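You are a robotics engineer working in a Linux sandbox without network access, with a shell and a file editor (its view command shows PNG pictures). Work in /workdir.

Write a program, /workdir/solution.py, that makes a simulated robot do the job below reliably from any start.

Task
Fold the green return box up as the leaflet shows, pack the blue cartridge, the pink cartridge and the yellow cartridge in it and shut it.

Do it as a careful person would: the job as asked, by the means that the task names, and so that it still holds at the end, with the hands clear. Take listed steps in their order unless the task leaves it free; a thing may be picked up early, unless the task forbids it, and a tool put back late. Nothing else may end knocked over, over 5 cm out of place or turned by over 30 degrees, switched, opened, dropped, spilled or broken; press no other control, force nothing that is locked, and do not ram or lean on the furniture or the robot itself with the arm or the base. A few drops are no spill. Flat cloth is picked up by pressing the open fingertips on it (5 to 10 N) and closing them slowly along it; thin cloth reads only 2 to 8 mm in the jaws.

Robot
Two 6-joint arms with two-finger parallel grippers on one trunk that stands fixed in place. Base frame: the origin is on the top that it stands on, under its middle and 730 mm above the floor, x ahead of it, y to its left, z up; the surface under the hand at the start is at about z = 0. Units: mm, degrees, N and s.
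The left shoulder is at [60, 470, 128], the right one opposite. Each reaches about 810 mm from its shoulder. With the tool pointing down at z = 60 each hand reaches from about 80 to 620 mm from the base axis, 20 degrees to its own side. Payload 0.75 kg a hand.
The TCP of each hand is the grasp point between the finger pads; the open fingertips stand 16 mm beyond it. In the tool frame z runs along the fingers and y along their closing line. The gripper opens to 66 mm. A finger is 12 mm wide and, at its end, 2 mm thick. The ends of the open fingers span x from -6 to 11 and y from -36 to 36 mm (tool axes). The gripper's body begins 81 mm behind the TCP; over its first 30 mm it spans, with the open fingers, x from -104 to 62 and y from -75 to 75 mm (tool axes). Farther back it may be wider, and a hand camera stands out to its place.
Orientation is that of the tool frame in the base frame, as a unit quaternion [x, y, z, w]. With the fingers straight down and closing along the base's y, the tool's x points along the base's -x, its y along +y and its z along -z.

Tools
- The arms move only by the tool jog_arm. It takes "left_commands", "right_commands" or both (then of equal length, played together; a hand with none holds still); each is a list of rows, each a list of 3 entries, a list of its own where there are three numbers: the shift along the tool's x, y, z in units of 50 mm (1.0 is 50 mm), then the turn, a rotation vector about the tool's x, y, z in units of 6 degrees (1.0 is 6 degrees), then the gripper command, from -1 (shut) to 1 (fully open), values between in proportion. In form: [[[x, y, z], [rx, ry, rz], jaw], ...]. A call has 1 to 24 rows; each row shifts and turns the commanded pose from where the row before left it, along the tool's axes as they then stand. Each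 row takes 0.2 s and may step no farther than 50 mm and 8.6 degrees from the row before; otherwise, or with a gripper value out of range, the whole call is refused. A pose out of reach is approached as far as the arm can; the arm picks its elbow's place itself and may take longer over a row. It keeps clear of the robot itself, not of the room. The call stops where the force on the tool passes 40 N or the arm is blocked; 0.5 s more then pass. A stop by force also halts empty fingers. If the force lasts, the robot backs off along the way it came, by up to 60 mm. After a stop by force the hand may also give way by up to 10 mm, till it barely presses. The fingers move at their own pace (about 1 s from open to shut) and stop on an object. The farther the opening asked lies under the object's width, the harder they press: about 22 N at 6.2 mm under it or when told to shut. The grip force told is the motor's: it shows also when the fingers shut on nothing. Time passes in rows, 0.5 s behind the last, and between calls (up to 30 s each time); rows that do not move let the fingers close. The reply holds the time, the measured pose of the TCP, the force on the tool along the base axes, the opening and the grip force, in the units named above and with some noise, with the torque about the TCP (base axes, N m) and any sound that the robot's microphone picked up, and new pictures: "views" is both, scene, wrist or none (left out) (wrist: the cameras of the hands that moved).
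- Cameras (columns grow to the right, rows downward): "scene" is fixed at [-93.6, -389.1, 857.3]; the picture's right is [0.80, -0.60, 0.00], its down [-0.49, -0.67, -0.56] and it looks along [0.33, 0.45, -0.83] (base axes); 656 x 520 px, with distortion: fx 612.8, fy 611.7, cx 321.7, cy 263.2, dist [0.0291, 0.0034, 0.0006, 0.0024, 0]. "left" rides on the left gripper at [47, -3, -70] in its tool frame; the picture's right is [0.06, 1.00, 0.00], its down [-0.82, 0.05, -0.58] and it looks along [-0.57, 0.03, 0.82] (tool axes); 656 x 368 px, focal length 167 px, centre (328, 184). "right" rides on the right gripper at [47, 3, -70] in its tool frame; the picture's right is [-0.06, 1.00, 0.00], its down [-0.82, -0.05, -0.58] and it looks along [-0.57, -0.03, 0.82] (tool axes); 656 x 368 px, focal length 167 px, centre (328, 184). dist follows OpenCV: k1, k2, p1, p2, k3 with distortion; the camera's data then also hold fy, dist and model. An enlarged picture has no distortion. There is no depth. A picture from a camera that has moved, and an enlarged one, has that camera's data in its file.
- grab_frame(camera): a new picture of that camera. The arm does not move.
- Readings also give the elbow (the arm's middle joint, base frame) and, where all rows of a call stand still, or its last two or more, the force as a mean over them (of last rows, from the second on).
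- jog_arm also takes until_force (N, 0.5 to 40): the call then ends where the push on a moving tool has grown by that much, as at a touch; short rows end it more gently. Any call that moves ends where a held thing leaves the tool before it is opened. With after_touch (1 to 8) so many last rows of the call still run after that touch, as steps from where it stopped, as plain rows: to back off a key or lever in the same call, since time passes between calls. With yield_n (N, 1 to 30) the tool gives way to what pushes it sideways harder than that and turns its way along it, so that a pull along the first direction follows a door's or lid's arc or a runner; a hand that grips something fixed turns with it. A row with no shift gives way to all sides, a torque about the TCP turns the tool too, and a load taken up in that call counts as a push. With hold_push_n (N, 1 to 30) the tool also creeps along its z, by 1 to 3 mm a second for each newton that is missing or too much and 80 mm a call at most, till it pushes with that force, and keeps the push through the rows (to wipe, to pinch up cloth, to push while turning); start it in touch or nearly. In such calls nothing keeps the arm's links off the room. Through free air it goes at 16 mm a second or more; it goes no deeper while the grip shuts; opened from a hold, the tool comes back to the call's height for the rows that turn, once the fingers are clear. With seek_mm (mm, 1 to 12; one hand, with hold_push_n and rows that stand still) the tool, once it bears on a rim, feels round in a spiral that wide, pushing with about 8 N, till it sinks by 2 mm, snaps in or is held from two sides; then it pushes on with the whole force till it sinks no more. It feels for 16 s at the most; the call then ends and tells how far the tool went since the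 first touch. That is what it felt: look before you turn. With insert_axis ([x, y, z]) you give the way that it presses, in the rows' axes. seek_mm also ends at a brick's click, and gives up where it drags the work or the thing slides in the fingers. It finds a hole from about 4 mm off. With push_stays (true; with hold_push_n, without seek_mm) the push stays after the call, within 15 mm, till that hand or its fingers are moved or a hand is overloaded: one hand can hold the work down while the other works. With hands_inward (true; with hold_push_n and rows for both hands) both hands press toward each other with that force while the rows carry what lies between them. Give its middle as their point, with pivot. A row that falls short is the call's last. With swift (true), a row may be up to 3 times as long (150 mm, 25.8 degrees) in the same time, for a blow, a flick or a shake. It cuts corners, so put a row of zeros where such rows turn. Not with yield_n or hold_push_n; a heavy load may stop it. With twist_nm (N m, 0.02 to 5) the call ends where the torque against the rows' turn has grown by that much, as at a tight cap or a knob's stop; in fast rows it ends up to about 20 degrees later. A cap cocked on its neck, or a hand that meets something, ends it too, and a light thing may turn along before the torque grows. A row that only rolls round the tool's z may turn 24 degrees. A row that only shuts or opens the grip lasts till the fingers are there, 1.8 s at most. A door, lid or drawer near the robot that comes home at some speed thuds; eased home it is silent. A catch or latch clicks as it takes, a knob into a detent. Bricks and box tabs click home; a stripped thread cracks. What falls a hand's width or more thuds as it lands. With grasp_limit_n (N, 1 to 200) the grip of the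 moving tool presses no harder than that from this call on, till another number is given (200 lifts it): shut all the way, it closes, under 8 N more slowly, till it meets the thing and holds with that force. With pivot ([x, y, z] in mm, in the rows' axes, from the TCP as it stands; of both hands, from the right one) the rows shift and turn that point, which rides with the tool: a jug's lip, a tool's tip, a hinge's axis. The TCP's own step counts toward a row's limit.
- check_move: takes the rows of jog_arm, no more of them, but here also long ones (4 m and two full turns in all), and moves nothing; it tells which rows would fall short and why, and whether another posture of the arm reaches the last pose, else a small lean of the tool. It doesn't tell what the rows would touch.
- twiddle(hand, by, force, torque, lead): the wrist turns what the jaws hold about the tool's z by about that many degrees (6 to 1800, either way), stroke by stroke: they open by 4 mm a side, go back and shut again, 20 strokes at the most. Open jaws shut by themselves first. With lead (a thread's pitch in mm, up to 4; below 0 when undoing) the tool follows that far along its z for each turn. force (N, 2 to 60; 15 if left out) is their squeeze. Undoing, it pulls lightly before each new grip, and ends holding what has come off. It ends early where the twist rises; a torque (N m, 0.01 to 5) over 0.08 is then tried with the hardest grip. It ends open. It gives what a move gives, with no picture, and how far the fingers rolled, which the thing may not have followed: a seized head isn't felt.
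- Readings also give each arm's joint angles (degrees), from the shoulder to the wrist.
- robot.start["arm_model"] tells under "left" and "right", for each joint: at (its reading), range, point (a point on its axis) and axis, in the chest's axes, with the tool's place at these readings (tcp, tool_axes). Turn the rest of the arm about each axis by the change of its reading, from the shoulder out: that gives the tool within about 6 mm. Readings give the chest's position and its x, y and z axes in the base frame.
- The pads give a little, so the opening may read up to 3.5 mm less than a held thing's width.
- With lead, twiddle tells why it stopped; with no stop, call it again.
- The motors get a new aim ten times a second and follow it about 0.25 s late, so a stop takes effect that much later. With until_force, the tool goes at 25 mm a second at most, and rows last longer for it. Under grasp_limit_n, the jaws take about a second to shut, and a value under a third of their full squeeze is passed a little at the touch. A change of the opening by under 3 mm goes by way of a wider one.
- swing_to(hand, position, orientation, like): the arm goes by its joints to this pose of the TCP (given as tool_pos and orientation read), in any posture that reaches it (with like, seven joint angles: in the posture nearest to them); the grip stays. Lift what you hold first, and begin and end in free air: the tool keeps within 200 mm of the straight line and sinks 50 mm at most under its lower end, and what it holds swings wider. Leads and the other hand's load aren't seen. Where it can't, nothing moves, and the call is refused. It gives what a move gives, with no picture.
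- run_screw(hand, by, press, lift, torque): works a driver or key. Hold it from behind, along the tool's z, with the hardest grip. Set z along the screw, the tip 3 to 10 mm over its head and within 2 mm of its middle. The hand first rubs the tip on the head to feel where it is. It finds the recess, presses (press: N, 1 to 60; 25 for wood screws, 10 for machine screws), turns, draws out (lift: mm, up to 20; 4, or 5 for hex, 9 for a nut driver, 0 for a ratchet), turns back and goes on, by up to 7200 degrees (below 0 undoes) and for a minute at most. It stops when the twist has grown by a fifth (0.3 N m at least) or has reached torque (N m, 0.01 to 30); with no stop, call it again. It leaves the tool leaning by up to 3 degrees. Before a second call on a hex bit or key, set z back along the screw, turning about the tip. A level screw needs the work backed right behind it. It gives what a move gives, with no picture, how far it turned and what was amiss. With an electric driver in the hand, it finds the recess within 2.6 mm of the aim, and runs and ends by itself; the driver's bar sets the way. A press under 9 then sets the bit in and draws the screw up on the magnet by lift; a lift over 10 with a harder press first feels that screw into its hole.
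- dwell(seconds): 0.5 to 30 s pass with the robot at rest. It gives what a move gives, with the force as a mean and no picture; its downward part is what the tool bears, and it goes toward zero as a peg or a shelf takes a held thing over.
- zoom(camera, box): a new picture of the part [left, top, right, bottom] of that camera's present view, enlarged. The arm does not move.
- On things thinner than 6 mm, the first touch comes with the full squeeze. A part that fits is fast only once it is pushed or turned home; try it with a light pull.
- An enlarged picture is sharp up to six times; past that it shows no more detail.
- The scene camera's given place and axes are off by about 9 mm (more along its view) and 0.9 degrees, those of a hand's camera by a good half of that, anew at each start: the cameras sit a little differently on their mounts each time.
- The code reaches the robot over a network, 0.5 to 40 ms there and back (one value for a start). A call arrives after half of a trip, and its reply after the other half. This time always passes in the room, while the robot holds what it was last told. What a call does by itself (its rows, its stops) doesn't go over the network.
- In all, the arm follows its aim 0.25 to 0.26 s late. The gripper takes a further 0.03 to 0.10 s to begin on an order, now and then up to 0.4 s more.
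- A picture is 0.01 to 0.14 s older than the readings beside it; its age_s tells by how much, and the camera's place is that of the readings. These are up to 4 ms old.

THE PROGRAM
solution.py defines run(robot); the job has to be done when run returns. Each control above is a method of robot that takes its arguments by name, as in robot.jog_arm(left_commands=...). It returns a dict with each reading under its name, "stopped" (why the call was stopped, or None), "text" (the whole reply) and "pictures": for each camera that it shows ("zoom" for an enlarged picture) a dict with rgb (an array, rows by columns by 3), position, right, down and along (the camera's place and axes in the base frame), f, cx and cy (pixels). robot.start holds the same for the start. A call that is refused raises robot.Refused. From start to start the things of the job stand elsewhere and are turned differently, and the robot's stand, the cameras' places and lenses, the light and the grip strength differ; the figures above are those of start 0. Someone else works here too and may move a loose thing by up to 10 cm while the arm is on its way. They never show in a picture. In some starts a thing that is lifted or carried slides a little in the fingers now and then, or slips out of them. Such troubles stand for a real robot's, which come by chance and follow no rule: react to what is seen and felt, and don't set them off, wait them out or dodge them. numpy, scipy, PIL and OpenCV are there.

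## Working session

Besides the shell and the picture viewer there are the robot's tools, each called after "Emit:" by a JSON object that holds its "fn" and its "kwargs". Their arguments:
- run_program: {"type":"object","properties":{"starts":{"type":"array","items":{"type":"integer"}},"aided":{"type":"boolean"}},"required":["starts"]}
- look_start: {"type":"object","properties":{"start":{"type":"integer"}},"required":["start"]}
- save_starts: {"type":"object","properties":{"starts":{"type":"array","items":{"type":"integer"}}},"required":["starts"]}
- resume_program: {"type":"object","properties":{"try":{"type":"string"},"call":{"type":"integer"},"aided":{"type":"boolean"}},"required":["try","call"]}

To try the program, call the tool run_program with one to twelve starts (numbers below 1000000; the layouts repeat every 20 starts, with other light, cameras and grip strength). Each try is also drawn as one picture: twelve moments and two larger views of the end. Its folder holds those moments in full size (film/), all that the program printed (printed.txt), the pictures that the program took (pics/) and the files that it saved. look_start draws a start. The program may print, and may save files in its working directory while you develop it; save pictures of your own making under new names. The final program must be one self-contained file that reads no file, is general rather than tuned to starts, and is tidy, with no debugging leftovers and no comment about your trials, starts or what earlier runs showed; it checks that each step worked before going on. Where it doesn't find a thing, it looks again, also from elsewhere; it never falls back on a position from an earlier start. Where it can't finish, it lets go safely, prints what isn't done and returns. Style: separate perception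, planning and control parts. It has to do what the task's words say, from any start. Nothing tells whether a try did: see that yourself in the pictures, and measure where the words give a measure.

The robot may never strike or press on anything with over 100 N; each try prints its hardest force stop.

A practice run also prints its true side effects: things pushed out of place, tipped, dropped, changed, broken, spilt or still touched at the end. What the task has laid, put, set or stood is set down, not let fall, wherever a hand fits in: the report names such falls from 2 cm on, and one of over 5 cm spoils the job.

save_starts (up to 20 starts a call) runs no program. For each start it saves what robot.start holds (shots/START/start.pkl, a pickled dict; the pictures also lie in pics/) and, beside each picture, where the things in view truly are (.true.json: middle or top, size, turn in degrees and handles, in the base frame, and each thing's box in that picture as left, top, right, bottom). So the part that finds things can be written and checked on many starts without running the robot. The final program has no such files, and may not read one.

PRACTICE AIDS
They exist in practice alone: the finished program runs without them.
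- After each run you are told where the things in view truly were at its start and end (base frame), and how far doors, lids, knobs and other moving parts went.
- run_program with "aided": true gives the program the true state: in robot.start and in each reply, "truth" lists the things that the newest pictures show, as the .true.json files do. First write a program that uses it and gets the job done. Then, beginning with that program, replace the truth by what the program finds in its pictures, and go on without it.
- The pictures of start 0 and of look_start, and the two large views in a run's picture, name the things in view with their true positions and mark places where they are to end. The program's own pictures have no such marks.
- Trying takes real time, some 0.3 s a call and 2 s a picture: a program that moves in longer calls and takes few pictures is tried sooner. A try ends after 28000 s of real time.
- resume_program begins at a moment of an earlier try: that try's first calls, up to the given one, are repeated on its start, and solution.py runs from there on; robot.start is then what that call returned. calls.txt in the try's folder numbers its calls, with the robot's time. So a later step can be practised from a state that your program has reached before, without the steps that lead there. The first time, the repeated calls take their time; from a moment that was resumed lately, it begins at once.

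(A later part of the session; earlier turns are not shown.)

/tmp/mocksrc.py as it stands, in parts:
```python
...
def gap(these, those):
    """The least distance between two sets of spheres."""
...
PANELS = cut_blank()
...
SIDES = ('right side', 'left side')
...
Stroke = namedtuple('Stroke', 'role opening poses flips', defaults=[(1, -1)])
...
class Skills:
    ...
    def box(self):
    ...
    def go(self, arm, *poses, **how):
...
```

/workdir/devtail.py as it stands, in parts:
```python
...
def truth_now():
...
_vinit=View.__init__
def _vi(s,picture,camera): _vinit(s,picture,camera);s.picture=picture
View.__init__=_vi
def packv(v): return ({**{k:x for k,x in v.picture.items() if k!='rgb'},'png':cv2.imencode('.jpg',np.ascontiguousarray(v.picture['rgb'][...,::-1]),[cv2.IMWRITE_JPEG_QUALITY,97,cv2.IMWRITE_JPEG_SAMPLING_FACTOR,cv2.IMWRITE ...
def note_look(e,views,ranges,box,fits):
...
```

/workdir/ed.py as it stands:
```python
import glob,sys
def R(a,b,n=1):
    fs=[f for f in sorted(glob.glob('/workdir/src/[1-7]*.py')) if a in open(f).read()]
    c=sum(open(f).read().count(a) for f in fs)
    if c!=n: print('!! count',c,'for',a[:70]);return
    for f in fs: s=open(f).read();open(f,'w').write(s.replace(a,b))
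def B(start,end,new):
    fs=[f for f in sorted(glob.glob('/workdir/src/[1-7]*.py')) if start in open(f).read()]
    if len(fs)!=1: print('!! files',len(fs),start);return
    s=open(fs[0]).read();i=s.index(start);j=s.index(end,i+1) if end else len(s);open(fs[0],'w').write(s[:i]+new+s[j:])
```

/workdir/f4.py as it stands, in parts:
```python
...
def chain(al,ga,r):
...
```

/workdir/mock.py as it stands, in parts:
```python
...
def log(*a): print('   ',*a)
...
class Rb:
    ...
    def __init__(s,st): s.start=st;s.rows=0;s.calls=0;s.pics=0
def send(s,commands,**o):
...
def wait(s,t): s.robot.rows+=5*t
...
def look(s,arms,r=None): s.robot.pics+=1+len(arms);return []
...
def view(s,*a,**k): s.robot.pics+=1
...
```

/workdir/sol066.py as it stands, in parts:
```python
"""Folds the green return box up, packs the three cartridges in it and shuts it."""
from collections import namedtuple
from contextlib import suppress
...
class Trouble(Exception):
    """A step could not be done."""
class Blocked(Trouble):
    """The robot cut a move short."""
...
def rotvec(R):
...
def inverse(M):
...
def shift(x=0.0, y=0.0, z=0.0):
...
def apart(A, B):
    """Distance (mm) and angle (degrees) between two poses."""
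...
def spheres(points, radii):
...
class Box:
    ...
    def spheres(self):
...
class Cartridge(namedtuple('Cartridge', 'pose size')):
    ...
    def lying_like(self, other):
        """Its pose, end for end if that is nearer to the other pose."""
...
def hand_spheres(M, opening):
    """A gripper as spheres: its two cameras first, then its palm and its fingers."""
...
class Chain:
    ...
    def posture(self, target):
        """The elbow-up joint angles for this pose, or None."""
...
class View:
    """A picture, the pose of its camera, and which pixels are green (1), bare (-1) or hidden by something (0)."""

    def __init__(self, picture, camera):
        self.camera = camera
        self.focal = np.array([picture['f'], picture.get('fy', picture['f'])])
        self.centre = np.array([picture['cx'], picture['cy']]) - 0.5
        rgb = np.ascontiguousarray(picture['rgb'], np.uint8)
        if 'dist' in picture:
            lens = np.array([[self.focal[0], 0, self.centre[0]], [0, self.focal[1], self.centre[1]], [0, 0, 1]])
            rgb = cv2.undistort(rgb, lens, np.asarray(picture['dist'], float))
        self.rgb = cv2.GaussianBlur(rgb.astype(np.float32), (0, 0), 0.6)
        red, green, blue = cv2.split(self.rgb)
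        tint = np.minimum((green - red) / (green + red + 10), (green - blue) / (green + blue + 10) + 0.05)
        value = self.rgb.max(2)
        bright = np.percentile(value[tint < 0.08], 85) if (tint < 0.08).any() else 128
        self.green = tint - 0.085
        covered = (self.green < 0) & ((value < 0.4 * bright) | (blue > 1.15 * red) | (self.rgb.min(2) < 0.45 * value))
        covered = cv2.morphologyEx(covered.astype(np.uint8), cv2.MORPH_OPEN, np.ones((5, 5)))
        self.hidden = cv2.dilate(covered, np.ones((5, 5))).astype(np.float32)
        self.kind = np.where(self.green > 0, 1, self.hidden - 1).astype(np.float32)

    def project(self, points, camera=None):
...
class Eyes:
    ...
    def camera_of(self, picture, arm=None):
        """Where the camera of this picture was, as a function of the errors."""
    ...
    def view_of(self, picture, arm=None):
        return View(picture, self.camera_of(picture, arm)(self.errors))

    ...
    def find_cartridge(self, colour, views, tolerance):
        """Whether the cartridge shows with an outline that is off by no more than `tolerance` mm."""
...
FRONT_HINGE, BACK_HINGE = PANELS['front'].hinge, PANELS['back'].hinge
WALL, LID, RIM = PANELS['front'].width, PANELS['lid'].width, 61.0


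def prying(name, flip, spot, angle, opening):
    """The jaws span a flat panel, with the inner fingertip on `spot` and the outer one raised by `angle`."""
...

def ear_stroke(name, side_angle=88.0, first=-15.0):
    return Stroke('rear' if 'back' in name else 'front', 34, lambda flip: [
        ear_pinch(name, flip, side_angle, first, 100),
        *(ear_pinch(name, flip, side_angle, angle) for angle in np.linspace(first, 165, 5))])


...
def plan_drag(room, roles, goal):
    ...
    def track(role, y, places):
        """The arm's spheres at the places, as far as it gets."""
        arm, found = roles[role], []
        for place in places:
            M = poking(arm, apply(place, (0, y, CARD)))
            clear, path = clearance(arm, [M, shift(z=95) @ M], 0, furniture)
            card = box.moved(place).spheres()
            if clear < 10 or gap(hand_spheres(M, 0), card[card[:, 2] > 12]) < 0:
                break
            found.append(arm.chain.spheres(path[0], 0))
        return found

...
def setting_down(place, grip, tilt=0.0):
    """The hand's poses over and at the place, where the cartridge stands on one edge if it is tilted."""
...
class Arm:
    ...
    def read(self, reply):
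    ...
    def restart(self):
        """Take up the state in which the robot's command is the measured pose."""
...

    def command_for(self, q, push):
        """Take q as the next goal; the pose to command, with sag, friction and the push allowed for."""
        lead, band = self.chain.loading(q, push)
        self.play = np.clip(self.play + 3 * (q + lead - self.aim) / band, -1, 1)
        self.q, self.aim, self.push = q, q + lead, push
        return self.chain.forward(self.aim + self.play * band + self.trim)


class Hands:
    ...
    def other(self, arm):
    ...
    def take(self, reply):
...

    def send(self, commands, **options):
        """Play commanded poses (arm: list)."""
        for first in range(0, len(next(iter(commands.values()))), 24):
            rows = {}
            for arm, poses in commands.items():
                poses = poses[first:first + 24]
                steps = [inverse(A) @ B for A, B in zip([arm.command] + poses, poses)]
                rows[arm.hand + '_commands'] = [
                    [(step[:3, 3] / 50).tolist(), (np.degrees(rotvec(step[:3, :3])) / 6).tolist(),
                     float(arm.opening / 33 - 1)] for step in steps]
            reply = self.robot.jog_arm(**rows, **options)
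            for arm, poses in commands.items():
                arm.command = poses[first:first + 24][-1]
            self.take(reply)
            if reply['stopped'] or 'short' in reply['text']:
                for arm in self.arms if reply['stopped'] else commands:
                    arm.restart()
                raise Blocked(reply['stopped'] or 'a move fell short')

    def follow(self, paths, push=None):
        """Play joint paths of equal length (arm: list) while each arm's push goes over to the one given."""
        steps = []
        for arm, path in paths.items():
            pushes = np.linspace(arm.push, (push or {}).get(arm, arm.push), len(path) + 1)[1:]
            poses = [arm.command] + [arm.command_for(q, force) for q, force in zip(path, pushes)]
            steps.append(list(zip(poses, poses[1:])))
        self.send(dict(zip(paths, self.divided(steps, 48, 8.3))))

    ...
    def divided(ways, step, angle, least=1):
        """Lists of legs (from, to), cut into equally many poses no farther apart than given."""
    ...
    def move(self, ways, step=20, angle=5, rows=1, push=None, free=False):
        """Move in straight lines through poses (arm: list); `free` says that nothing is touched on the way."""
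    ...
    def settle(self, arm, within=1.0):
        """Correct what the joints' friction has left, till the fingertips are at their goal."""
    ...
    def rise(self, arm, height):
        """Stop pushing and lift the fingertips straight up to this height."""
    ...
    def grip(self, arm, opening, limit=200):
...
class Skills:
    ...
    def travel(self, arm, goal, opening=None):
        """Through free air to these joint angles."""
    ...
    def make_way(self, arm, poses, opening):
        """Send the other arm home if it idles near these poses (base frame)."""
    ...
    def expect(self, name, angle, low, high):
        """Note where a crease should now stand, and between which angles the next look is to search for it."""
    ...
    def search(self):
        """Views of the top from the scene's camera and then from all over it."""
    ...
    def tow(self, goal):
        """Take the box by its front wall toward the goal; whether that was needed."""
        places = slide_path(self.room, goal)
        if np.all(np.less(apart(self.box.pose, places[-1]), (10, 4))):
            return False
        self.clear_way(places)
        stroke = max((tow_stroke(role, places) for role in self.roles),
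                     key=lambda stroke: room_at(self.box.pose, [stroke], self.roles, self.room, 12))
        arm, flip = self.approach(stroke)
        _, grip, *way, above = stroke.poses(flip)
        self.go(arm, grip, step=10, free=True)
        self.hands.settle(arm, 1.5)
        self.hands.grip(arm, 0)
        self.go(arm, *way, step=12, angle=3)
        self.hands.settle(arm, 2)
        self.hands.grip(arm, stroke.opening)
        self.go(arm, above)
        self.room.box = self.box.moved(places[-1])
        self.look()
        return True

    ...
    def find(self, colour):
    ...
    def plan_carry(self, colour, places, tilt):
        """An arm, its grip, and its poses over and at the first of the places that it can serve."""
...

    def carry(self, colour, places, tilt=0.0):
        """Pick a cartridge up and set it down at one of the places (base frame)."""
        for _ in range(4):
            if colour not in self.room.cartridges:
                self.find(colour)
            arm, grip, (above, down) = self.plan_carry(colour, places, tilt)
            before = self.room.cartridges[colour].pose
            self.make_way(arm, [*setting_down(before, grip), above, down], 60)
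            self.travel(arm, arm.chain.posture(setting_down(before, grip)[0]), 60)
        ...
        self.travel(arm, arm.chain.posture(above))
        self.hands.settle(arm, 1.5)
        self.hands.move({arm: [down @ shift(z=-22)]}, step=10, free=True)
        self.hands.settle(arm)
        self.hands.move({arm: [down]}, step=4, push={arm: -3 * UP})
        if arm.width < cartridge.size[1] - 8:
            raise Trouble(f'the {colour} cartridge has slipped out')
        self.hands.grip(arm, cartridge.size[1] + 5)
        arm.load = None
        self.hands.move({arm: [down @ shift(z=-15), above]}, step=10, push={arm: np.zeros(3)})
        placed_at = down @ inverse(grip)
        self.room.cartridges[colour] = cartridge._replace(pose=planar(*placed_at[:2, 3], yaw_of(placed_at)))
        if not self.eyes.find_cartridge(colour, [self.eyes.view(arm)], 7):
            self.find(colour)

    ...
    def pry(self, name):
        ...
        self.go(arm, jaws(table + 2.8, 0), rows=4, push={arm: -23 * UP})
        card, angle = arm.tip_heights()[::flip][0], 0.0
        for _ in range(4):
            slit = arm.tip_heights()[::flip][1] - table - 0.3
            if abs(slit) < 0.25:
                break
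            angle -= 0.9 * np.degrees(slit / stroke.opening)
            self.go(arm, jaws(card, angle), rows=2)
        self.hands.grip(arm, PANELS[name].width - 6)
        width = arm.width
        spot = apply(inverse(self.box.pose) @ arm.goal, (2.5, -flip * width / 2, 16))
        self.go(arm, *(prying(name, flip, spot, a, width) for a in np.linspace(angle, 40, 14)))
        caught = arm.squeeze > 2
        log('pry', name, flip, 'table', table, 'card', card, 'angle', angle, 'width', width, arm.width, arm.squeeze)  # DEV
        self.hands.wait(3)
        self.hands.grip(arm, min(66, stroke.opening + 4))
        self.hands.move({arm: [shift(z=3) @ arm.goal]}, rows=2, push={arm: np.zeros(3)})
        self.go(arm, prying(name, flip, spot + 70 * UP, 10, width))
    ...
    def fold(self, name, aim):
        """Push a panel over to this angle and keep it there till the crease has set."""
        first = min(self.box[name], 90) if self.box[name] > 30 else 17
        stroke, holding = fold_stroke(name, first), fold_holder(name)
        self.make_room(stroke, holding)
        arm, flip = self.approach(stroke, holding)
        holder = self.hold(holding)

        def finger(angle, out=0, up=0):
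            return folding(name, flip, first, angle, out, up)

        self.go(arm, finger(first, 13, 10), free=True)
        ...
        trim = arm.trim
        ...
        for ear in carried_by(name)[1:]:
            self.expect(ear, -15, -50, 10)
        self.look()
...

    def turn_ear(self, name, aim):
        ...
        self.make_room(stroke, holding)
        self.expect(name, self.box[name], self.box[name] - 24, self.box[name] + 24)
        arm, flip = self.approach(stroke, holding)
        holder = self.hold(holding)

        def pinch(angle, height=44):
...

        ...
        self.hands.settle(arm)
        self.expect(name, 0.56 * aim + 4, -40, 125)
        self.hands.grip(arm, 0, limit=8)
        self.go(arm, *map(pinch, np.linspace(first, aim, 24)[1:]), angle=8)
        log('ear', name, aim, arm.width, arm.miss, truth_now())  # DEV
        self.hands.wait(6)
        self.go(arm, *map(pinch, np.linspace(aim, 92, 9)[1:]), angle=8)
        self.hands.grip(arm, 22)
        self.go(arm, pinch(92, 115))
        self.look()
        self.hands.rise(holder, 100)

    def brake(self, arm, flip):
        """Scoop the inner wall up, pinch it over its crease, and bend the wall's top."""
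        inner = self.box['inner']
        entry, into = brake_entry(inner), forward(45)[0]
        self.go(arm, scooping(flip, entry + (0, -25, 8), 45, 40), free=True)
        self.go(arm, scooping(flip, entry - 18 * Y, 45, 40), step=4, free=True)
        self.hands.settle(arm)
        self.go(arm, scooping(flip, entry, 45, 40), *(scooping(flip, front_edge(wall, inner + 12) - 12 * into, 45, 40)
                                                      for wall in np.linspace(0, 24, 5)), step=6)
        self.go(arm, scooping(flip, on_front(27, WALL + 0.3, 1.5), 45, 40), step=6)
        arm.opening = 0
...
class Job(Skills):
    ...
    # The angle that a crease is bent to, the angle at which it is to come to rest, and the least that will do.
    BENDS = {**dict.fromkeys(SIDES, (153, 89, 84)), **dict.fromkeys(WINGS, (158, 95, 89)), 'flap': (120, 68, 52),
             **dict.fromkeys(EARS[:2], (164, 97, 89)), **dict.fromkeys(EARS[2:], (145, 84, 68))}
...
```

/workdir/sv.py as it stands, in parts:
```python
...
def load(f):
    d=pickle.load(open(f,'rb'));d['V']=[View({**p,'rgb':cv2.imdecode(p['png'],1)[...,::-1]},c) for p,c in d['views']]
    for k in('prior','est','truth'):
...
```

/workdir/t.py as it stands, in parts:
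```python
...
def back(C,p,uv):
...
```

```bash
cd /workdir; cat > e1.py <<'E'
exec(open('/workdir/ed.py').read())
R("from collections import namedtuple","import re\nfrom collections import namedtuple")
# vision: arms as screens
R("""    def __init__(self, picture, camera):
        self.camera = camera""","""    def __init__(self, picture, camera, screens=()):
        self.camera = camera""")
R("""        covered = (self.green < 0) & ((value < 0.4 * bright) | (blue""","""        dark = np.full(value.shape, 0.4, np.float32)
        for *middle, radius in screens:
            depth = (middle - camera[:3, 3]) @ camera[:3, 2]
            if depth > 150:
                cv2.circle(dark, self.project(np.array(middle)).astype(int).tolist(),
                           int((radius + 22) * self.focal[0] / depth), 0.62, -1)
        covered = (self.green < 0) & ((value < dark * bright) | (blue""")
R("""or hidden by something (0).\"\"\"
""","""or hidden by something (0).
    The screens are spheres that stand for the dark arms.\"\"\"
""")
R("""        return View(picture, self.camera_of(picture, arm)(self.errors))""","""        screens = np.concatenate([other.spheres() for other in self.arms if other is not arm])
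        return View(picture, self.camera_of(picture, arm)(self.errors), screens)""")
# send
B("    def send(self, commands, **options):","    def follow(",'''    def send(self, commands, **options):
        """Play commanded poses (arm: list). Card that slides between the jaws is no reason to stop."""
        slides = 0
        while any(commands.values()):
            reply = self.robot.jog_arm(**{arm.hand + '_commands': arm.rows_through(poses[:24])
                                          for arm, poses in commands.items()}, **options)
            self.take(reply)
            slid = re.search(r'row (\\d+).*left the tool', reply['stopped'] or '')
            if slid and slides < 6 and not any(arm.load for arm in commands):
                slides += 1
                ways = [[arm.reading] + poses[int(slid[1]) - 1:] for arm, poses in commands.items()]
                commands = dict(zip(commands, self.divided([list(zip(way, way[1:])) for way in ways], 48, 8.3)))
                for arm in commands:
                    arm.command = arm.reading
                continue
            shortfalls = re.findall(r'short by ([\\d.]+) mm and ([\\d.]+) degrees', reply['text'])
            if reply['stopped'] or np.any(np.array(shortfalls, float) > 3.5):
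                for arm in commands:
                    arm.restart()
                raise Blocked(reply['stopped'] or 'a move fell short')
            for arm, poses in commands.items():
                arm.command = poses[:24][-1]
            commands = {arm: poses[24:] for arm, poses in commands.items()}

''')
R("while any(commands.values()):","while any(map(len, commands.values())):")
R('''    def command_for(self, q, push):''','''    def rows_through(self, poses):
        """The rows that take the command through these poses."""
        strides = [inverse(A) @ B for A, B in zip([self.command] + poses, poses)]
        return [[(stride[:3, 3] / 50).tolist(), (np.degrees(rotvec(stride[:3, :3])) / 6).tolist(),
                 float(self.opening / 33 - 1)] for stride in strides]

    def command_for(self, q, push):''')
# let go
R("""            arm.load = None
            with suppress(Trouble):
                self.hands.grip(arm, min(66, arm.width + 14))""","""            opening, arm.load = arm.width + 10 if arm.load else 14 + 2.5 * arm.width, None
            with suppress(Trouble):
                self.hands.grip(arm, min(66, opening))""")
# pry
R("""        self.hands.grip(arm, PANELS[name].width - 6)
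        width""","""        self.expect(name, 0, 0, 30)
        self.hands.grip(arm, PANELS[name].width - 6)
        width""")
# ears
R("self.expect(ear, -15, -50, 10)","self.expect(ear, -28, *EAR_BENT_BACK)")
R("""        self.expect(name, self.box[name], self.box[name] - 24, self.box[name] + 24)
""","""        if self.box[name] < 0:
            self.expect(name, self.box[name], *EAR_BENT_BACK)
""")
B("        self.expect(name, 0.56 * aim + 4, -40, 125)","    def brake(",'''        self.hands.grip(arm, 0, limit=8)
        angle = first
        if arm.width > 1:
            angle = 92
            self.expect(name, first, -45, 110)
            self.go(arm, *map(pinch, np.linspace(first, aim, 24)[1:]), angle=8)
            log('ear', name, aim, arm.width, arm.miss, truth_now())  # DEV
            if arm.width > 1:
                self.expect(name, 89, 66, 110)
            self.hands.wait(6)
            self.go(arm, *map(pinch, np.linspace(aim, angle, 9)[1:]), angle=8)
        else:
            log('ear missed', name, first, truth_now())  # DEV
            self.expect(name, -28, -48, 110)
        self.hands.grip(arm, 22)
        self.go(arm, pinch(angle, 115))
        self.look()
        self.hands.rise(holder, 100)

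''')
R("def ear_stroke(name, side_angle=88.0, first=-15.0):\n    return Stroke('rear' if 'back' in name else 'front', 34,","def ear_stroke(name, side_angle=88.0, first=-28.0):\n    return Stroke('rear' if 'back' in name else 'front', 44,")
R("PANELS['lid'].width, 61.0\n","PANELS['lid'].width, 61.0\n# The angles between which an ear stands once its side wall has been creased: the flat card beside it bends it back.\nEAR_BENT_BACK = (-48, -12)\n")
R("dict.fromkeys(SIDES, (153, 89, 84))","dict.fromkeys(SIDES, (151, 89, 84))")
# drag
R("if clear < 10 or gap(hand_spheres(M, 0), card[card[:, 2] > 12]) < 0:","near = np.linalg.norm((M[:3, 3] - arm.chain.shoulder)[:2]) < 200\n            if near or clear < 10 or gap(hand_spheres(M, 0), card[card[:, 2] > 12]) < 0:")
# carry
B("    def carry(self, colour","        self.hands.grip(arm, 0)\n        if abs(arm.width + 2",'''    def still_there(self, arm, colour, place, tolerance):
        """Whether the hand's camera sees the cartridge at this place, within so many mm and degrees."""
        if not self.eyes.find_cartridge(colour, [self.eyes.view(arm)], 4):
            del self.room.cartridges[colour]
            return False
        return max(apart(self.room.cartridges[colour].lying_like(place), place)) < tolerance

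    def reach_for(self, arm, colour, grip):
        """Bring the open jaws round a cartridge, unless it turns out to lie elsewhere; whether that was done."""
        lying = self.room.cartridges[colour].pose
        self.travel(arm, arm.chain.posture(setting_down(lying, grip)[0]), 60)
        if not self.still_there(arm, colour, lying, 22):
            return False
        cartridge = self.room.cartridges[colour]
        lying = cartridge.lying_like(lying)
        self.hands.move({arm: [lying @ grip @ shift(z=-back) for back in (85, 36)]}, step=12, free=True)
        self.hands.settle(arm, 1.5)
        if not self.still_there(arm, colour, lying, 8):
            self.hands.rise(arm, 80)
            return False
        self.room.cartridges[colour] = cartridge
        self.hands.move({arm: [lying @ grip]}, step=8)
        return True

    def carry(self, colour, places, tilt=0.0):
        """Pick a cartridge up and set it down at one of the places (base frame)."""
        for _ in range(4):
            if colour not in self.room.cartridges:
                self.find(colour)
            arm, grip, (above, down) = self.plan_carry(colour, places, tilt)
            self.make_way(arm, [*setting_down(self.room.cartridges[colour].pose, grip), above, down], 60)
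            if self.reach_for(arm, colour, grip):
                break
        else:
            raise Trouble(f'the {colour} cartridge is not where it was seen')
        cartridge = self.room.cartridges[colour]
''')
E
python e1.py; sed -i 's/def _vi(s,picture,camera): _vinit(s,picture,camera);s.picture=picture/def _vi(s,picture,camera,screens=()): _vinit(s,picture,camera,screens);s.picture=picture;s.screens=screens/; s/\[1\]},v.camera)/[1],"screens":v.screens},v.camera)/' devtail.py; sed -i "s/\[...,::-1\]},c) for/[...,::-1]},c,p.get('screens',())) for/" sv.py; grep -n 'screens' devtail.py sv.py | cut -c1-150; nproc; (for s in $(seq 0 19); do echo $s; done | xargs -P 8 -n1 sh -c 'python mock.py $0 > /tmp/m$0.txt 2>&1'); for s in $(seq 0 19); do cut -c1-420 /tmp/m$s.txt; done
```

```text
devtail.py:44:def _vi(s,picture,camera,screens=()): _vinit(s,picture,camera,screens);s.picture=picture;s.screens=screens
devtail.py:46:def packv(v): return ({**{k:x for k,x in v.picture.items() if k!='rgb'},'png':cv2.imencode('.jpg',np.ascontiguousarray(v.picture['rgb'][
sv.py:6:    d=pickle.load(open(f,'rb'));d['V']=[View({**p,'rgb':cv2.imdecode(p['png'],1)[...,::-1]},c,p.get('screens',())) for p,c in d['views']]
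2
    TROUBLE the right back ear does not stay folded bend:2036<fold_ears:2049<attempt:1992
    TROUBLE the right back ear does not stay folded bend:2036<fold_ears:2049<attempt:1992
0 xr |0 p[ 420. -105.] y[ 420. -315.] drag[230.  55.]-0 xr |1 |2 STOP turn the ears in sim 522s calls 212 pics 124 cpu 35
    TROUBLE the right back ear does not stay folded bend:2036<fold_ears:2049<attempt:1992
    TROUBLE the right back ear does not stay folded bend:2036<fold_ears:2049<attempt:1992
1 xr |0 p[ 420. -105.] y[ 420. -175.] drag[230.  55.]0 xr |1 |2 STOP turn the ears in sim 517s calls 212 pics 124 cpu 36
    TROUBLE the right back ear does not stay folded bend:2036<fold_ears:2049<attempt:1992
    TROUBLE the right back ear does not stay folded bend:2036<fold_ears:2049<attempt:1992
2 xr |0 p[ 420. -175.] drag[230.  55.]0 xr |1 |2 STOP turn the ears in sim 499s calls 201 pics 121 cpu 33
    TROUBLE the right back ear does not stay folded bend:2036<fold_ears:2049<attempt:1992
    TROUBLE the right back ear does not stay folded bend:2036<fold_ears:2049<attempt:1992
3 xr |0 b[ 420. -175.] p[ 420. -245.] drag[201.  81.]-7 drag[230.  55.]0 xr |1 |2 STOP turn the ears in sim 559s calls 227 pics 133 cpu 100
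    TROUBLE the right back ear does not stay folded bend:2036<fold_ears:2049<attempt:1992
    TROUBLE the right back ear does not stay folded bend:2036<fold_ears:2049<attempt:1992
4 xr |0 b[420. -35.] p[ 420. -140.] y[ 420. -210.] drag[230.  55.]-0 xr |1 |2 STOP turn the ears in sim 540s calls 223 pics 127 cpu 44
    TROUBLE the right back ear does not stay folded bend:2036<fold_ears:2049<attempt:1992
    TROUBLE the right back ear does not stay folded bend:2036<fold_ears:2049<attempt:1992
5 xr |0 b[420. -35.] p[420.  70.] drag[230.  55.]0 xr |1 p[455.  70.] |2 STOP turn the ears in sim 557s calls 224 pics 128 cpu 41
    TROUBLE the right back ear does not stay folded bend:2036<fold_ears:2049<attempt:1992
    TROUBLE the right back ear does not stay folded bend:2036<fold_ears:2049<attempt:1992
6 |0 b[420. 315.] y[ 420. -280.] drag[230. -55.]180 |1 |2 STOP turn the ears in sim 531s calls 214 pics 127 cpu 42
    TROUBLE the right back ear does not stay folded bend:2036<fold_ears:2049<attempt:1992
    TROUBLE the right back ear does not stay folded bend:2036<fold_ears:2049<attempt:1992
7 xr |0 b[ 455. -105.] y[ 420. -210.] drag[230.  55.]1 xr |1 |2 STOP turn the ears in sim 510s calls 205 pics 122 cpu 33
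    TROUBLE the right back ear does not stay folded bend:2036<fold_ears:2049<attempt:1992
    TROUBLE the right back ear does not stay folded bend:2036<fold_ears:2049<attempt:1992
8 |0 b[420. -70.] drag[230.  55.]0 xr |1 |2 STOP turn the ears in sim 499s calls 202 pics 122 cpu 35
    TROUBLE the right back ear does not stay folded bend:2036<fold_ears:2049<attempt:1992
    TROUBLE the right back ear does not stay folded bend:2036<fold_ears:2049<attempt:1992
9 |0 b[ 420. -140.] drag[230.  55.]-0 xr |1 |2 STOP turn the ears in sim 506s calls 202 pics 122 cpu 31
    TROUBLE the right back ear does not stay folded bend:2036<fold_ears:2049<attempt:1992
    TROUBLE the right back ear does not stay folded bend:2036<fold_ears:2049<attempt:1992
10 xr xr |0 p[420. -70.] y[ 420. -140.] drag[185.  85.]12 xr |1 drag[200. 115.]0 |2 STOP turn the ears in sim 547s calls 226 pics 132 cpu 83
    TROUBLE the right back ear does not stay folded bend:2036<fold_ears:2049<attempt:1992
    TROUBLE the right back ear does not stay folded bend:2036<fold_ears:2049<attempt:1992
11 xr |0 b[ 490. -105.] p[ 490. -175.] drag[245.  55.]4 xr |1 |2 STOP turn the ears in sim 514s calls 205 pics 122 cpu 46
    TROUBLE the right back ear does not stay folded bend:2036<fold_ears:2049<attempt:1992
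    TROUBLE the right back ear does not stay folded bend:2036<fold_ears:2049<attempt:1992
12 xr |0 b[ 420. -140.] p[ 420. -210.] drag[230.  55.]69 drag[230.  55.]0 xr |1 |2 STOP turn the ears in sim 540s calls 221 pics 130 cpu 79
    TROUBLE the right back ear does not stay folded bend:2036<fold_ears:2049<attempt:1992
    TROUBLE the right back ear does not stay folded bend:2036<fold_ears:2049<attempt:1992
13 |0 b[ 420. -245.] drag[230.  55.]-0 xr |1 |2 STOP turn the ears in sim 509s calls 202 pics 122 cpu 32
    TROUBLE the right back ear does not stay folded bend:2036<fold_ears:2049<attempt:1992
    TROUBLE the right back ear does not stay folded bend:2036<fold_ears:2049<attempt:1992
14 xr |0 drag[230.  55.]0 xr |1 |2 STOP turn the ears in sim 476s calls 190 pics 118 cpu 28
    TROUBLE the right back ear does not stay folded bend:2036<fold_ears:2049<attempt:1992
    TROUBLE the right back ear does not stay folded bend:2036<fold_ears:2049<attempt:1992
15 xr xr xr xr |0 y[ 420. -210.] drag[161. 114.]0 drag[156. 104.]0 xr |1 drag[155. 175.]0 |2 STOP turn the ears in sim 513s calls 207 pics 126 cpu 60
    TROUBLE the right back ear does not stay folded bend:2036<fold_ears:2049<attempt:1992
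    TROUBLE the right back ear does not stay folded bend:2036<fold_ears:2049<attempt:1992
16 xr |0 p[385. 350.] y[ 420. -105.] drag[230.  55.]-0 xr |1 |2 STOP turn the ears in sim 526s calls 212 pics 125 cpu 34
    TROUBLE the right back ear does not stay folded bend:2036<fold_ears:2049<attempt:1992
    TROUBLE the right back ear does not stay folded bend:2036<fold_ears:2049<attempt:1992
17 xr |0 b[ 420. -175.] p[ 420. -245.] drag[245.  55.]-2 xr |1 |2 STOP turn the ears in sim 511s calls 205 pics 122 cpu 39
    TROUBLE the right back ear does not stay folded bend:2036<fold_ears:2049<attempt:1992
    TROUBLE the right back ear does not stay folded bend:2036<fold_ears:2049<attempt:1992
18 xr |0 b[ 420. -105.] p[ 420. -175.] y[ 420. -245.] drag[230.  55.]-8 drag[230.  55.]-0 xr |1 |2 STOP turn the ears in sim 565s calls 232 pics 133 cpu 36
    TROUBLE the right back ear does not stay folded bend:2036<fold_ears:2049<attempt:1992
    TROUBLE the right back ear does not stay folded bend:2036<fold_ears:2049<attempt:1992
19 xr |0 p[ 420. -245.] drag[230.  55.]-0 xr |1 |2 STOP turn the ears in sim 503s calls 201 pics 121 cpu 26
```

```bash
cd /workdir; sed -i 's/else 1)$/else 2)/' mock.py; python - <<'E'
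exec(open('/workdir/ed.py').read())
R("self.expect(name, 89, 66, 110)","self.expect(name, 0.4 * aim + 28, 66, 110)")
E
python mock.py 2 | cut -c1-400; ./build "TRIES=dict(tries=4)"
```

```text
2 xr |0 p[ 420. -175.] drag[230.  55.]0 xr |1 |2 |3 b[ 420. -245.] |4 |5 tow[220. -55.]0 |6 |7 b p y |8 |9 sim 1045s calls 407 pics 216 cpu 11
```

Emit:
{"fn": "run_program", "kwargs": {"starts": [2,3,4,5,7,8,9,11,12,13,14,15], "aided": true}}

```text
start 2: the program ran to its end; ended at 1438 s after 910 calls; force stops 0; side effects: none; picture: runs/071_start2/film.png
truly, at the start (base frame, mm): green return box middle [208.0, 85.0, 2.0], turned 50.0 degrees; blue cartridge middle [220.0, -245.0, 8.0], turned 104.0 degrees; green return box inside top [206.0, 86.0, 3.0], turned 50.0 degrees; pink cartridge middle [341.0, -148.0, 8.0], turned 17.0 degrees; yellow cartridge middle [535.0, -198.0, 8.0], turned -174.0 degrees; green return box right front ear middle [346.0, 114.0, 2.0], turned to -0.0 degrees (shut 90.0, open 0.0); green return box front wall middle [277.0, 27.0, 2.0], turned to -0.0 degrees (shut 90.0, open 0.0); green return box wall top middle [302.0, 6.0, 2.0], turned to -0.0 degrees (shut 90.0, open 0.0); green return box right side middle [279.0, 170.0, 2.0], turned to -0.0 degrees (shut 90.0, open 0.0); green return box inner wall middle [326.0, -14.0, 2.0], turned to -0.0 degrees (shut 90.0, open 0.0); leaflet middle [602.0, 117.0, 133.0], turned -89.0 degrees; green return box right back ear middle [211.0, 226.0, 2.0], turned to 0.0 degrees (shut 90.0, open 0.0); green return box left front ear middle [204.0, -56.0, 2.0], turned to -0.0 degrees (shut 90.0, open 0.0); green return box back wall middle [138.0, 144.0, 2.0], turned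 to -0.0 degrees (shut 90.0, open 0.0); green return box left side middle [137.0, 0.0, 2.0], turned to -0.0 degrees (shut 90.0, open 0.0); green return box left back ear middle [69.0, 57.0, 2.0], turned to 0.0 degrees (shut 90.0, open 0.0)
truly, at the end (base frame, mm): green return box middle [236.0, -72.0, 2.0], turned 4.0 degrees; blue cartridge middle [193.0, -72.0, 11.0], turned 94.0 degrees; green return box inside top [236.0, -70.0, 3.0], turned 4.0 degrees; pink cartridge middle [285.0, -65.0, 11.0], turned 95.0 degrees; yellow cartridge middle [236.0, -70.0, 11.0], turned -85.0 degrees; guide post middle [269.0, 591.0, 43.0], turned 90.0 degrees; guide post middle [221.0, 591.0, 43.0], turned 90.0 degrees; guide post middle [269.0, 639.0, 43.0], turned 90.0 degrees; guide post middle [221.0, 639.0, 43.0], turned 90.0 degrees; wing nut middle [335.0, 615.0, 12.0], turned -90.0 degrees; wing nut middle [390.0, 615.0, 12.0], turned -90.0 degrees; green return box wall top middle [240.0, -130.0, 59.0], turned to 92.5 degrees (shut 90.0, open 0.0); green return box front wall middle [241.0, -134.0, 31.0], turned to 89.5 degrees (shut 90.0, open 0.0); bale marker middle [450.0, 615.0, 9.0], turned -90.0 degrees; green return box right front ear middle [293.0, -127.0, 31.0], turned to 89.6 degrees (shut 90.0, open 0.0); green return box inner wall middle [240.0, -127.0, 31.0], turned to 86.8 degrees (shut 90.0, open 0.0)
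truly, parts that move: green return box right front ear turns from 90 (shut) to 0 (open) degrees: -0 at the start, -36.2 to 148.9 on the way, 89.6 at the end; green return box front wall turns from 90 (shut) to 0 (open) degrees: -0 at the start, -0.2 to 90.5 on the way, 89.5 at the end; green return box wall top turns from 90 (shut) to 0 (open) degrees: -0 at the start, -0.8 to 96.8 on the way, 92.5 at the end; green return box right side turns from 90 (shut) to 0 (open) degrees: -0 at the start, -0 to 149 on the way, 89.6 at the end; green return box inner wall turns from 90 (shut) to 0 (open) degrees: -0 at the start, -0 to 109.1 on the way, 86.8 at the end; green return box right back ear turns from 90 (shut) to 0 (open) degrees: 0 at the start, -36.2 to 160.3 on the way, 92.7 at the end; green return box left front ear turns from 90 (shut) to 0 (open) degrees: -0 at the start, -31.4 to 147.2 on the way, 89.6 at the end; green return box back wall turns from 90 (shut) to 0 (open) degrees: -0 at the start, -0.7 to 90.5 on the way, 48.4 at the end
done

start 3: the program ran to its end; ended at 1542 s after 1040 calls; force stops 0; side effects: none; picture: runs/071_start3/film.png
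truly, at the start (base frame, mm): green return box middle [143.0, 134.0, 2.0], turned -21.0 degrees; blue cartridge middle [234.0, -64.0, 8.0], turned -19.0 degrees; green return box inside top [144.0, 135.0, 3.0], turned -21.0 degrees; pink cartridge middle [347.0, 15.0, 8.0], turned 167.0 degrees; yellow cartridge middle [217.0, -208.0, 8.0], turned 133.0 degrees; leaflet middle [514.0, 120.0, 133.0], turned -90.0 degrees; green return box right back ear middle [278.0, 177.0, 2.0], turned to 0.0 degrees (shut 90.0, open 0.0); green return box right lid wing middle [298.0, 267.0, 2.0], turned to 0.0 degrees (shut 90.0, open 0.0); green return box right side middle [247.0, 95.0, 2.0], turned to -0.0 degrees (shut 90.0, open 0.0); green return box back wall middle [175.0, 219.0, 2.0], turned to -0.0 degrees (shut 90.0, open 0.0); green return box lid middle [206.0, 299.0, 2.0], turned to -0.0 degrees (shut 90.0, open 0.0); green return box right front ear middle [216.0, 13.0, 2.0], turned to -0.0 degrees (shut 90.0, open 0.0); green return box lid flap middle [234.0, 374.0, 2.0], turned to -0.0 degrees (shut 90.0, open 0.0); green return box front wall middle [111.0, 49.0, 2.0], turned to -0.0 degrees (shut 90.0, open 0.0); green return box left lid wing middle [115.0, 336.0, 2.0], turned to 0.0 degrees (shut 90.0, open 0.0); green return box wall top middle [100.0, 19.0, 2.0], turned to -0.0 degrees (shut 90.0, open 0.0)
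truly, at the end (base frame, mm): green return box middle [210.0, -109.0, 2.0], turned 2.0 degrees; blue cartridge middle [164.0, -99.0, 11.0], turned 92.0 degrees; green return box inside top [210.0, -107.0, 3.0], turned 2.0 degrees; pink cartridge middle [253.0, -101.0, 11.0], turned -86.0 degrees; yellow cartridge middle [209.0, -97.0, 11.0], turned 94.0 degrees; guide post middle [169.0, 591.0, 43.0], turned 90.0 degrees; guide post middle [121.0, 591.0, 43.0], turned 90.0 degrees; wing nut middle [290.0, 615.0, 12.0], turned -90.0 degrees; wing nut middle [235.0, 615.0, 12.0], turned -90.0 degrees; green return box wall top middle [212.0, -167.0, 59.0], turned to 93.9 degrees (shut 90.0, open 0.0); guide post middle [169.0, 639.0, 43.0], turned 90.0 degrees; bale marker middle [350.0, 615.0, 9.0], turned -90.0 degrees; green return box front wall middle [212.0, -170.0, 31.0], turned to 89.5 degrees (shut 90.0, open 0.0); guide post middle [121.0, 639.0, 43.0], turned 90.0 degrees; green return box inner wall middle [212.0, -163.0, 30.0], turned to 85.4 degrees (shut 90.0, open 0.0); green return box left front ear middle [160.0, -169.0, 31.0], turned to 89.6 degrees (shut 90.0, open 0.0)
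truly, parts that move: green return box right back ear turns from 90 (shut) to 0 (open) degrees: 0 at the start, -35.2 to 157.8 on the way, 92.9 at the end; green return box right lid wing turns from 90 (shut) to 0 (open) degrees: 0 at the start, 0 to 156.5 on the way, 92.3 at the end; green return box right side turns from 90 (shut) to 0 (open) degrees: -0 at the start, -0 to 148.7 on the way, 89.7 at the end; green return box back wall turns from 90 (shut) to 0 (open) degrees: -0 at the start, -0.7 to 90.5 on the way, 51.3 at the end; green return box lid turns from 90 (shut) to 0 (open) degrees: -0 at the start, -0.3 to 87.1 on the way, 51.4 at the end; green return box right front ear turns from 90 (shut) to 0 (open) degrees: -0 at the start, -35.2 to 147.8 on the way, 89.6 at the end; green return box lid flap turns from 90 (shut) to 0 (open) degrees: -0 at the start, -0 to 116.7 on the way, 55.1 at the end; green return box front wall turns from 90 (shut) to 0 (open) degrees: -0 at the start, -0.2 to 90.6 on the way, 89.5 at the end
Stopped shut the lid the box does not show as expected

start 4: the program ran to its end; ended at 1400 s after 940 calls; force stops 0; side effects: none; picture: runs/071_start4/film.png
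truly, at the start (base frame, mm): green return box middle [269.0, 260.0, 2.0], turned -24.0 degrees; blue cartridge middle [314.0, -14.0, 8.0], turned 104.0 degrees; green return box inside top [270.0, 262.0, 3.0], turned -24.0 degrees; pink cartridge middle [138.0, 5.0, 8.0], turned -15.0 degrees; yellow cartridge middle [293.0, -169.0, 8.0], turned 165.0 degrees; green return box right back ear middle [406.0, 294.0, 2.0], turned to 0.0 degrees (shut 90.0, open 0.0); green return box right lid wing middle [432.0, 383.0, 2.0], turned to 0.0 degrees (shut 90.0, open 0.0); green return box back wall middle [306.0, 343.0, 2.0], turned to -0.0 degrees (shut 90.0, open 0.0); green return box lid middle [342.0, 421.0, 2.0], turned to -0.0 degrees (shut 90.0, open 0.0); green return box right side middle [370.0, 214.0, 2.0], turned to -0.0 degrees (shut 90.0, open 0.0); green return box right front ear middle [333.0, 135.0, 2.0], turned to -0.0 degrees (shut 90.0, open 0.0); green return box lid flap middle [375.0, 494.0, 2.0], turned to -0.0 degrees (shut 90.0, open 0.0); leaflet middle [588.0, 192.0, 133.0], turned -92.0 degrees; green return box inner wall middle [205.0, 119.0, 2.0], turned to -0.0 degrees (shut 90.0, open 0.0); green return box left lid wing middle [254.0, 464.0, 2.0], turned to 0.0 degrees (shut 90.0, open 0.0); green return box left back ear middle [204.0, 385.0, 2.0], turned to 0.0 degrees (shut 90.0, open 0.0)
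truly, at the end (base frame, mm): green return box middle [199.0, -83.0, 2.0], turned -7.0 degrees; green return box inside top [199.0, -82.0, 3.0], turned -7.0 degrees; green return box wall top middle [192.0, -141.0, 59.0], turned to 94.1 degrees (shut 90.0, open 0.0); guide post middle [269.0, 691.0, 43.0], turned 90.0 degrees; guide post middle [221.0, 691.0, 43.0], turned 90.0 degrees; green return box front wall middle [192.0, -145.0, 31.0], turned to 89.5 degrees (shut 90.0, open 0.0); green return box inner wall middle [193.0, -138.0, 30.0], turned to 85.2 degrees (shut 90.0, open 0.0); green return box lid flap middle [193.0, -133.0, 30.0], turned to 85.0 degrees (shut 90.0, open 0.0); green return box left front ear middle [141.0, -135.0, 31.0], turned to 89.6 degrees (shut 90.0, open 0.0); guide post middle [269.0, 739.0, 43.0], turned 90.0 degrees; green return box right side middle [280.0, -93.0, 31.0], turned to 89.9 degrees (shut 90.0, open 0.0); guide post middle [221.0, 739.0, 43.0], turned 90.0 degrees; green return box right lid wing middle [275.0, -87.0, 36.0], turned to 93.9 degrees (shut 90.0, open 0.0); wing nut middle [335.0, 715.0, 12.0], turned -90.0 degrees; green return box lid middle [200.0, -76.0, 57.0], turned to 94.8 degrees (shut 90.0, open 0.0); wing nut middle [390.0, 715.0, 12.0], turned -90.0 degrees
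truly, parts that move: green return box right back ear turns from 90 (shut) to 0 (open) degrees: 0 at the start, -68.1 to 160.1 on the way, 89.6 at the end; green return box right lid wing turns from 90 (shut) to 0 (open) degrees: 0 at the start, 0 to 158.9 on the way, 93.9 at the end; green return box back wall turns from 90 (shut) to 0 (open) degrees: -0 at the start, -0.8 to 90.5 on the way, 88 at the end; green return box lid turns from 90 (shut) to 0 (open) degrees: -0 at the start, -0.2 to 95.4 on the way, 94.8 at the end; green return box right side turns from 90 (shut) to 0 (open) degrees: -0 at the start, -0 to 157.9 on the way, 89.9 at the end; green return box right front ear turns from 90 (shut) to 0 (open) degrees: -0 at the start, -68.1 to 144.6 on the way, 89.6 at the end; green return box lid flap turns from 90 (shut) to 0 (open) degrees: -0 at the start, -0 to 122.9 on the way, 85 at the end; green return box inner wall turns from 90 (shut) to 0 (open) degrees: -0 at the start, -0 to 109.2 on the way, 85.2 at the end
done

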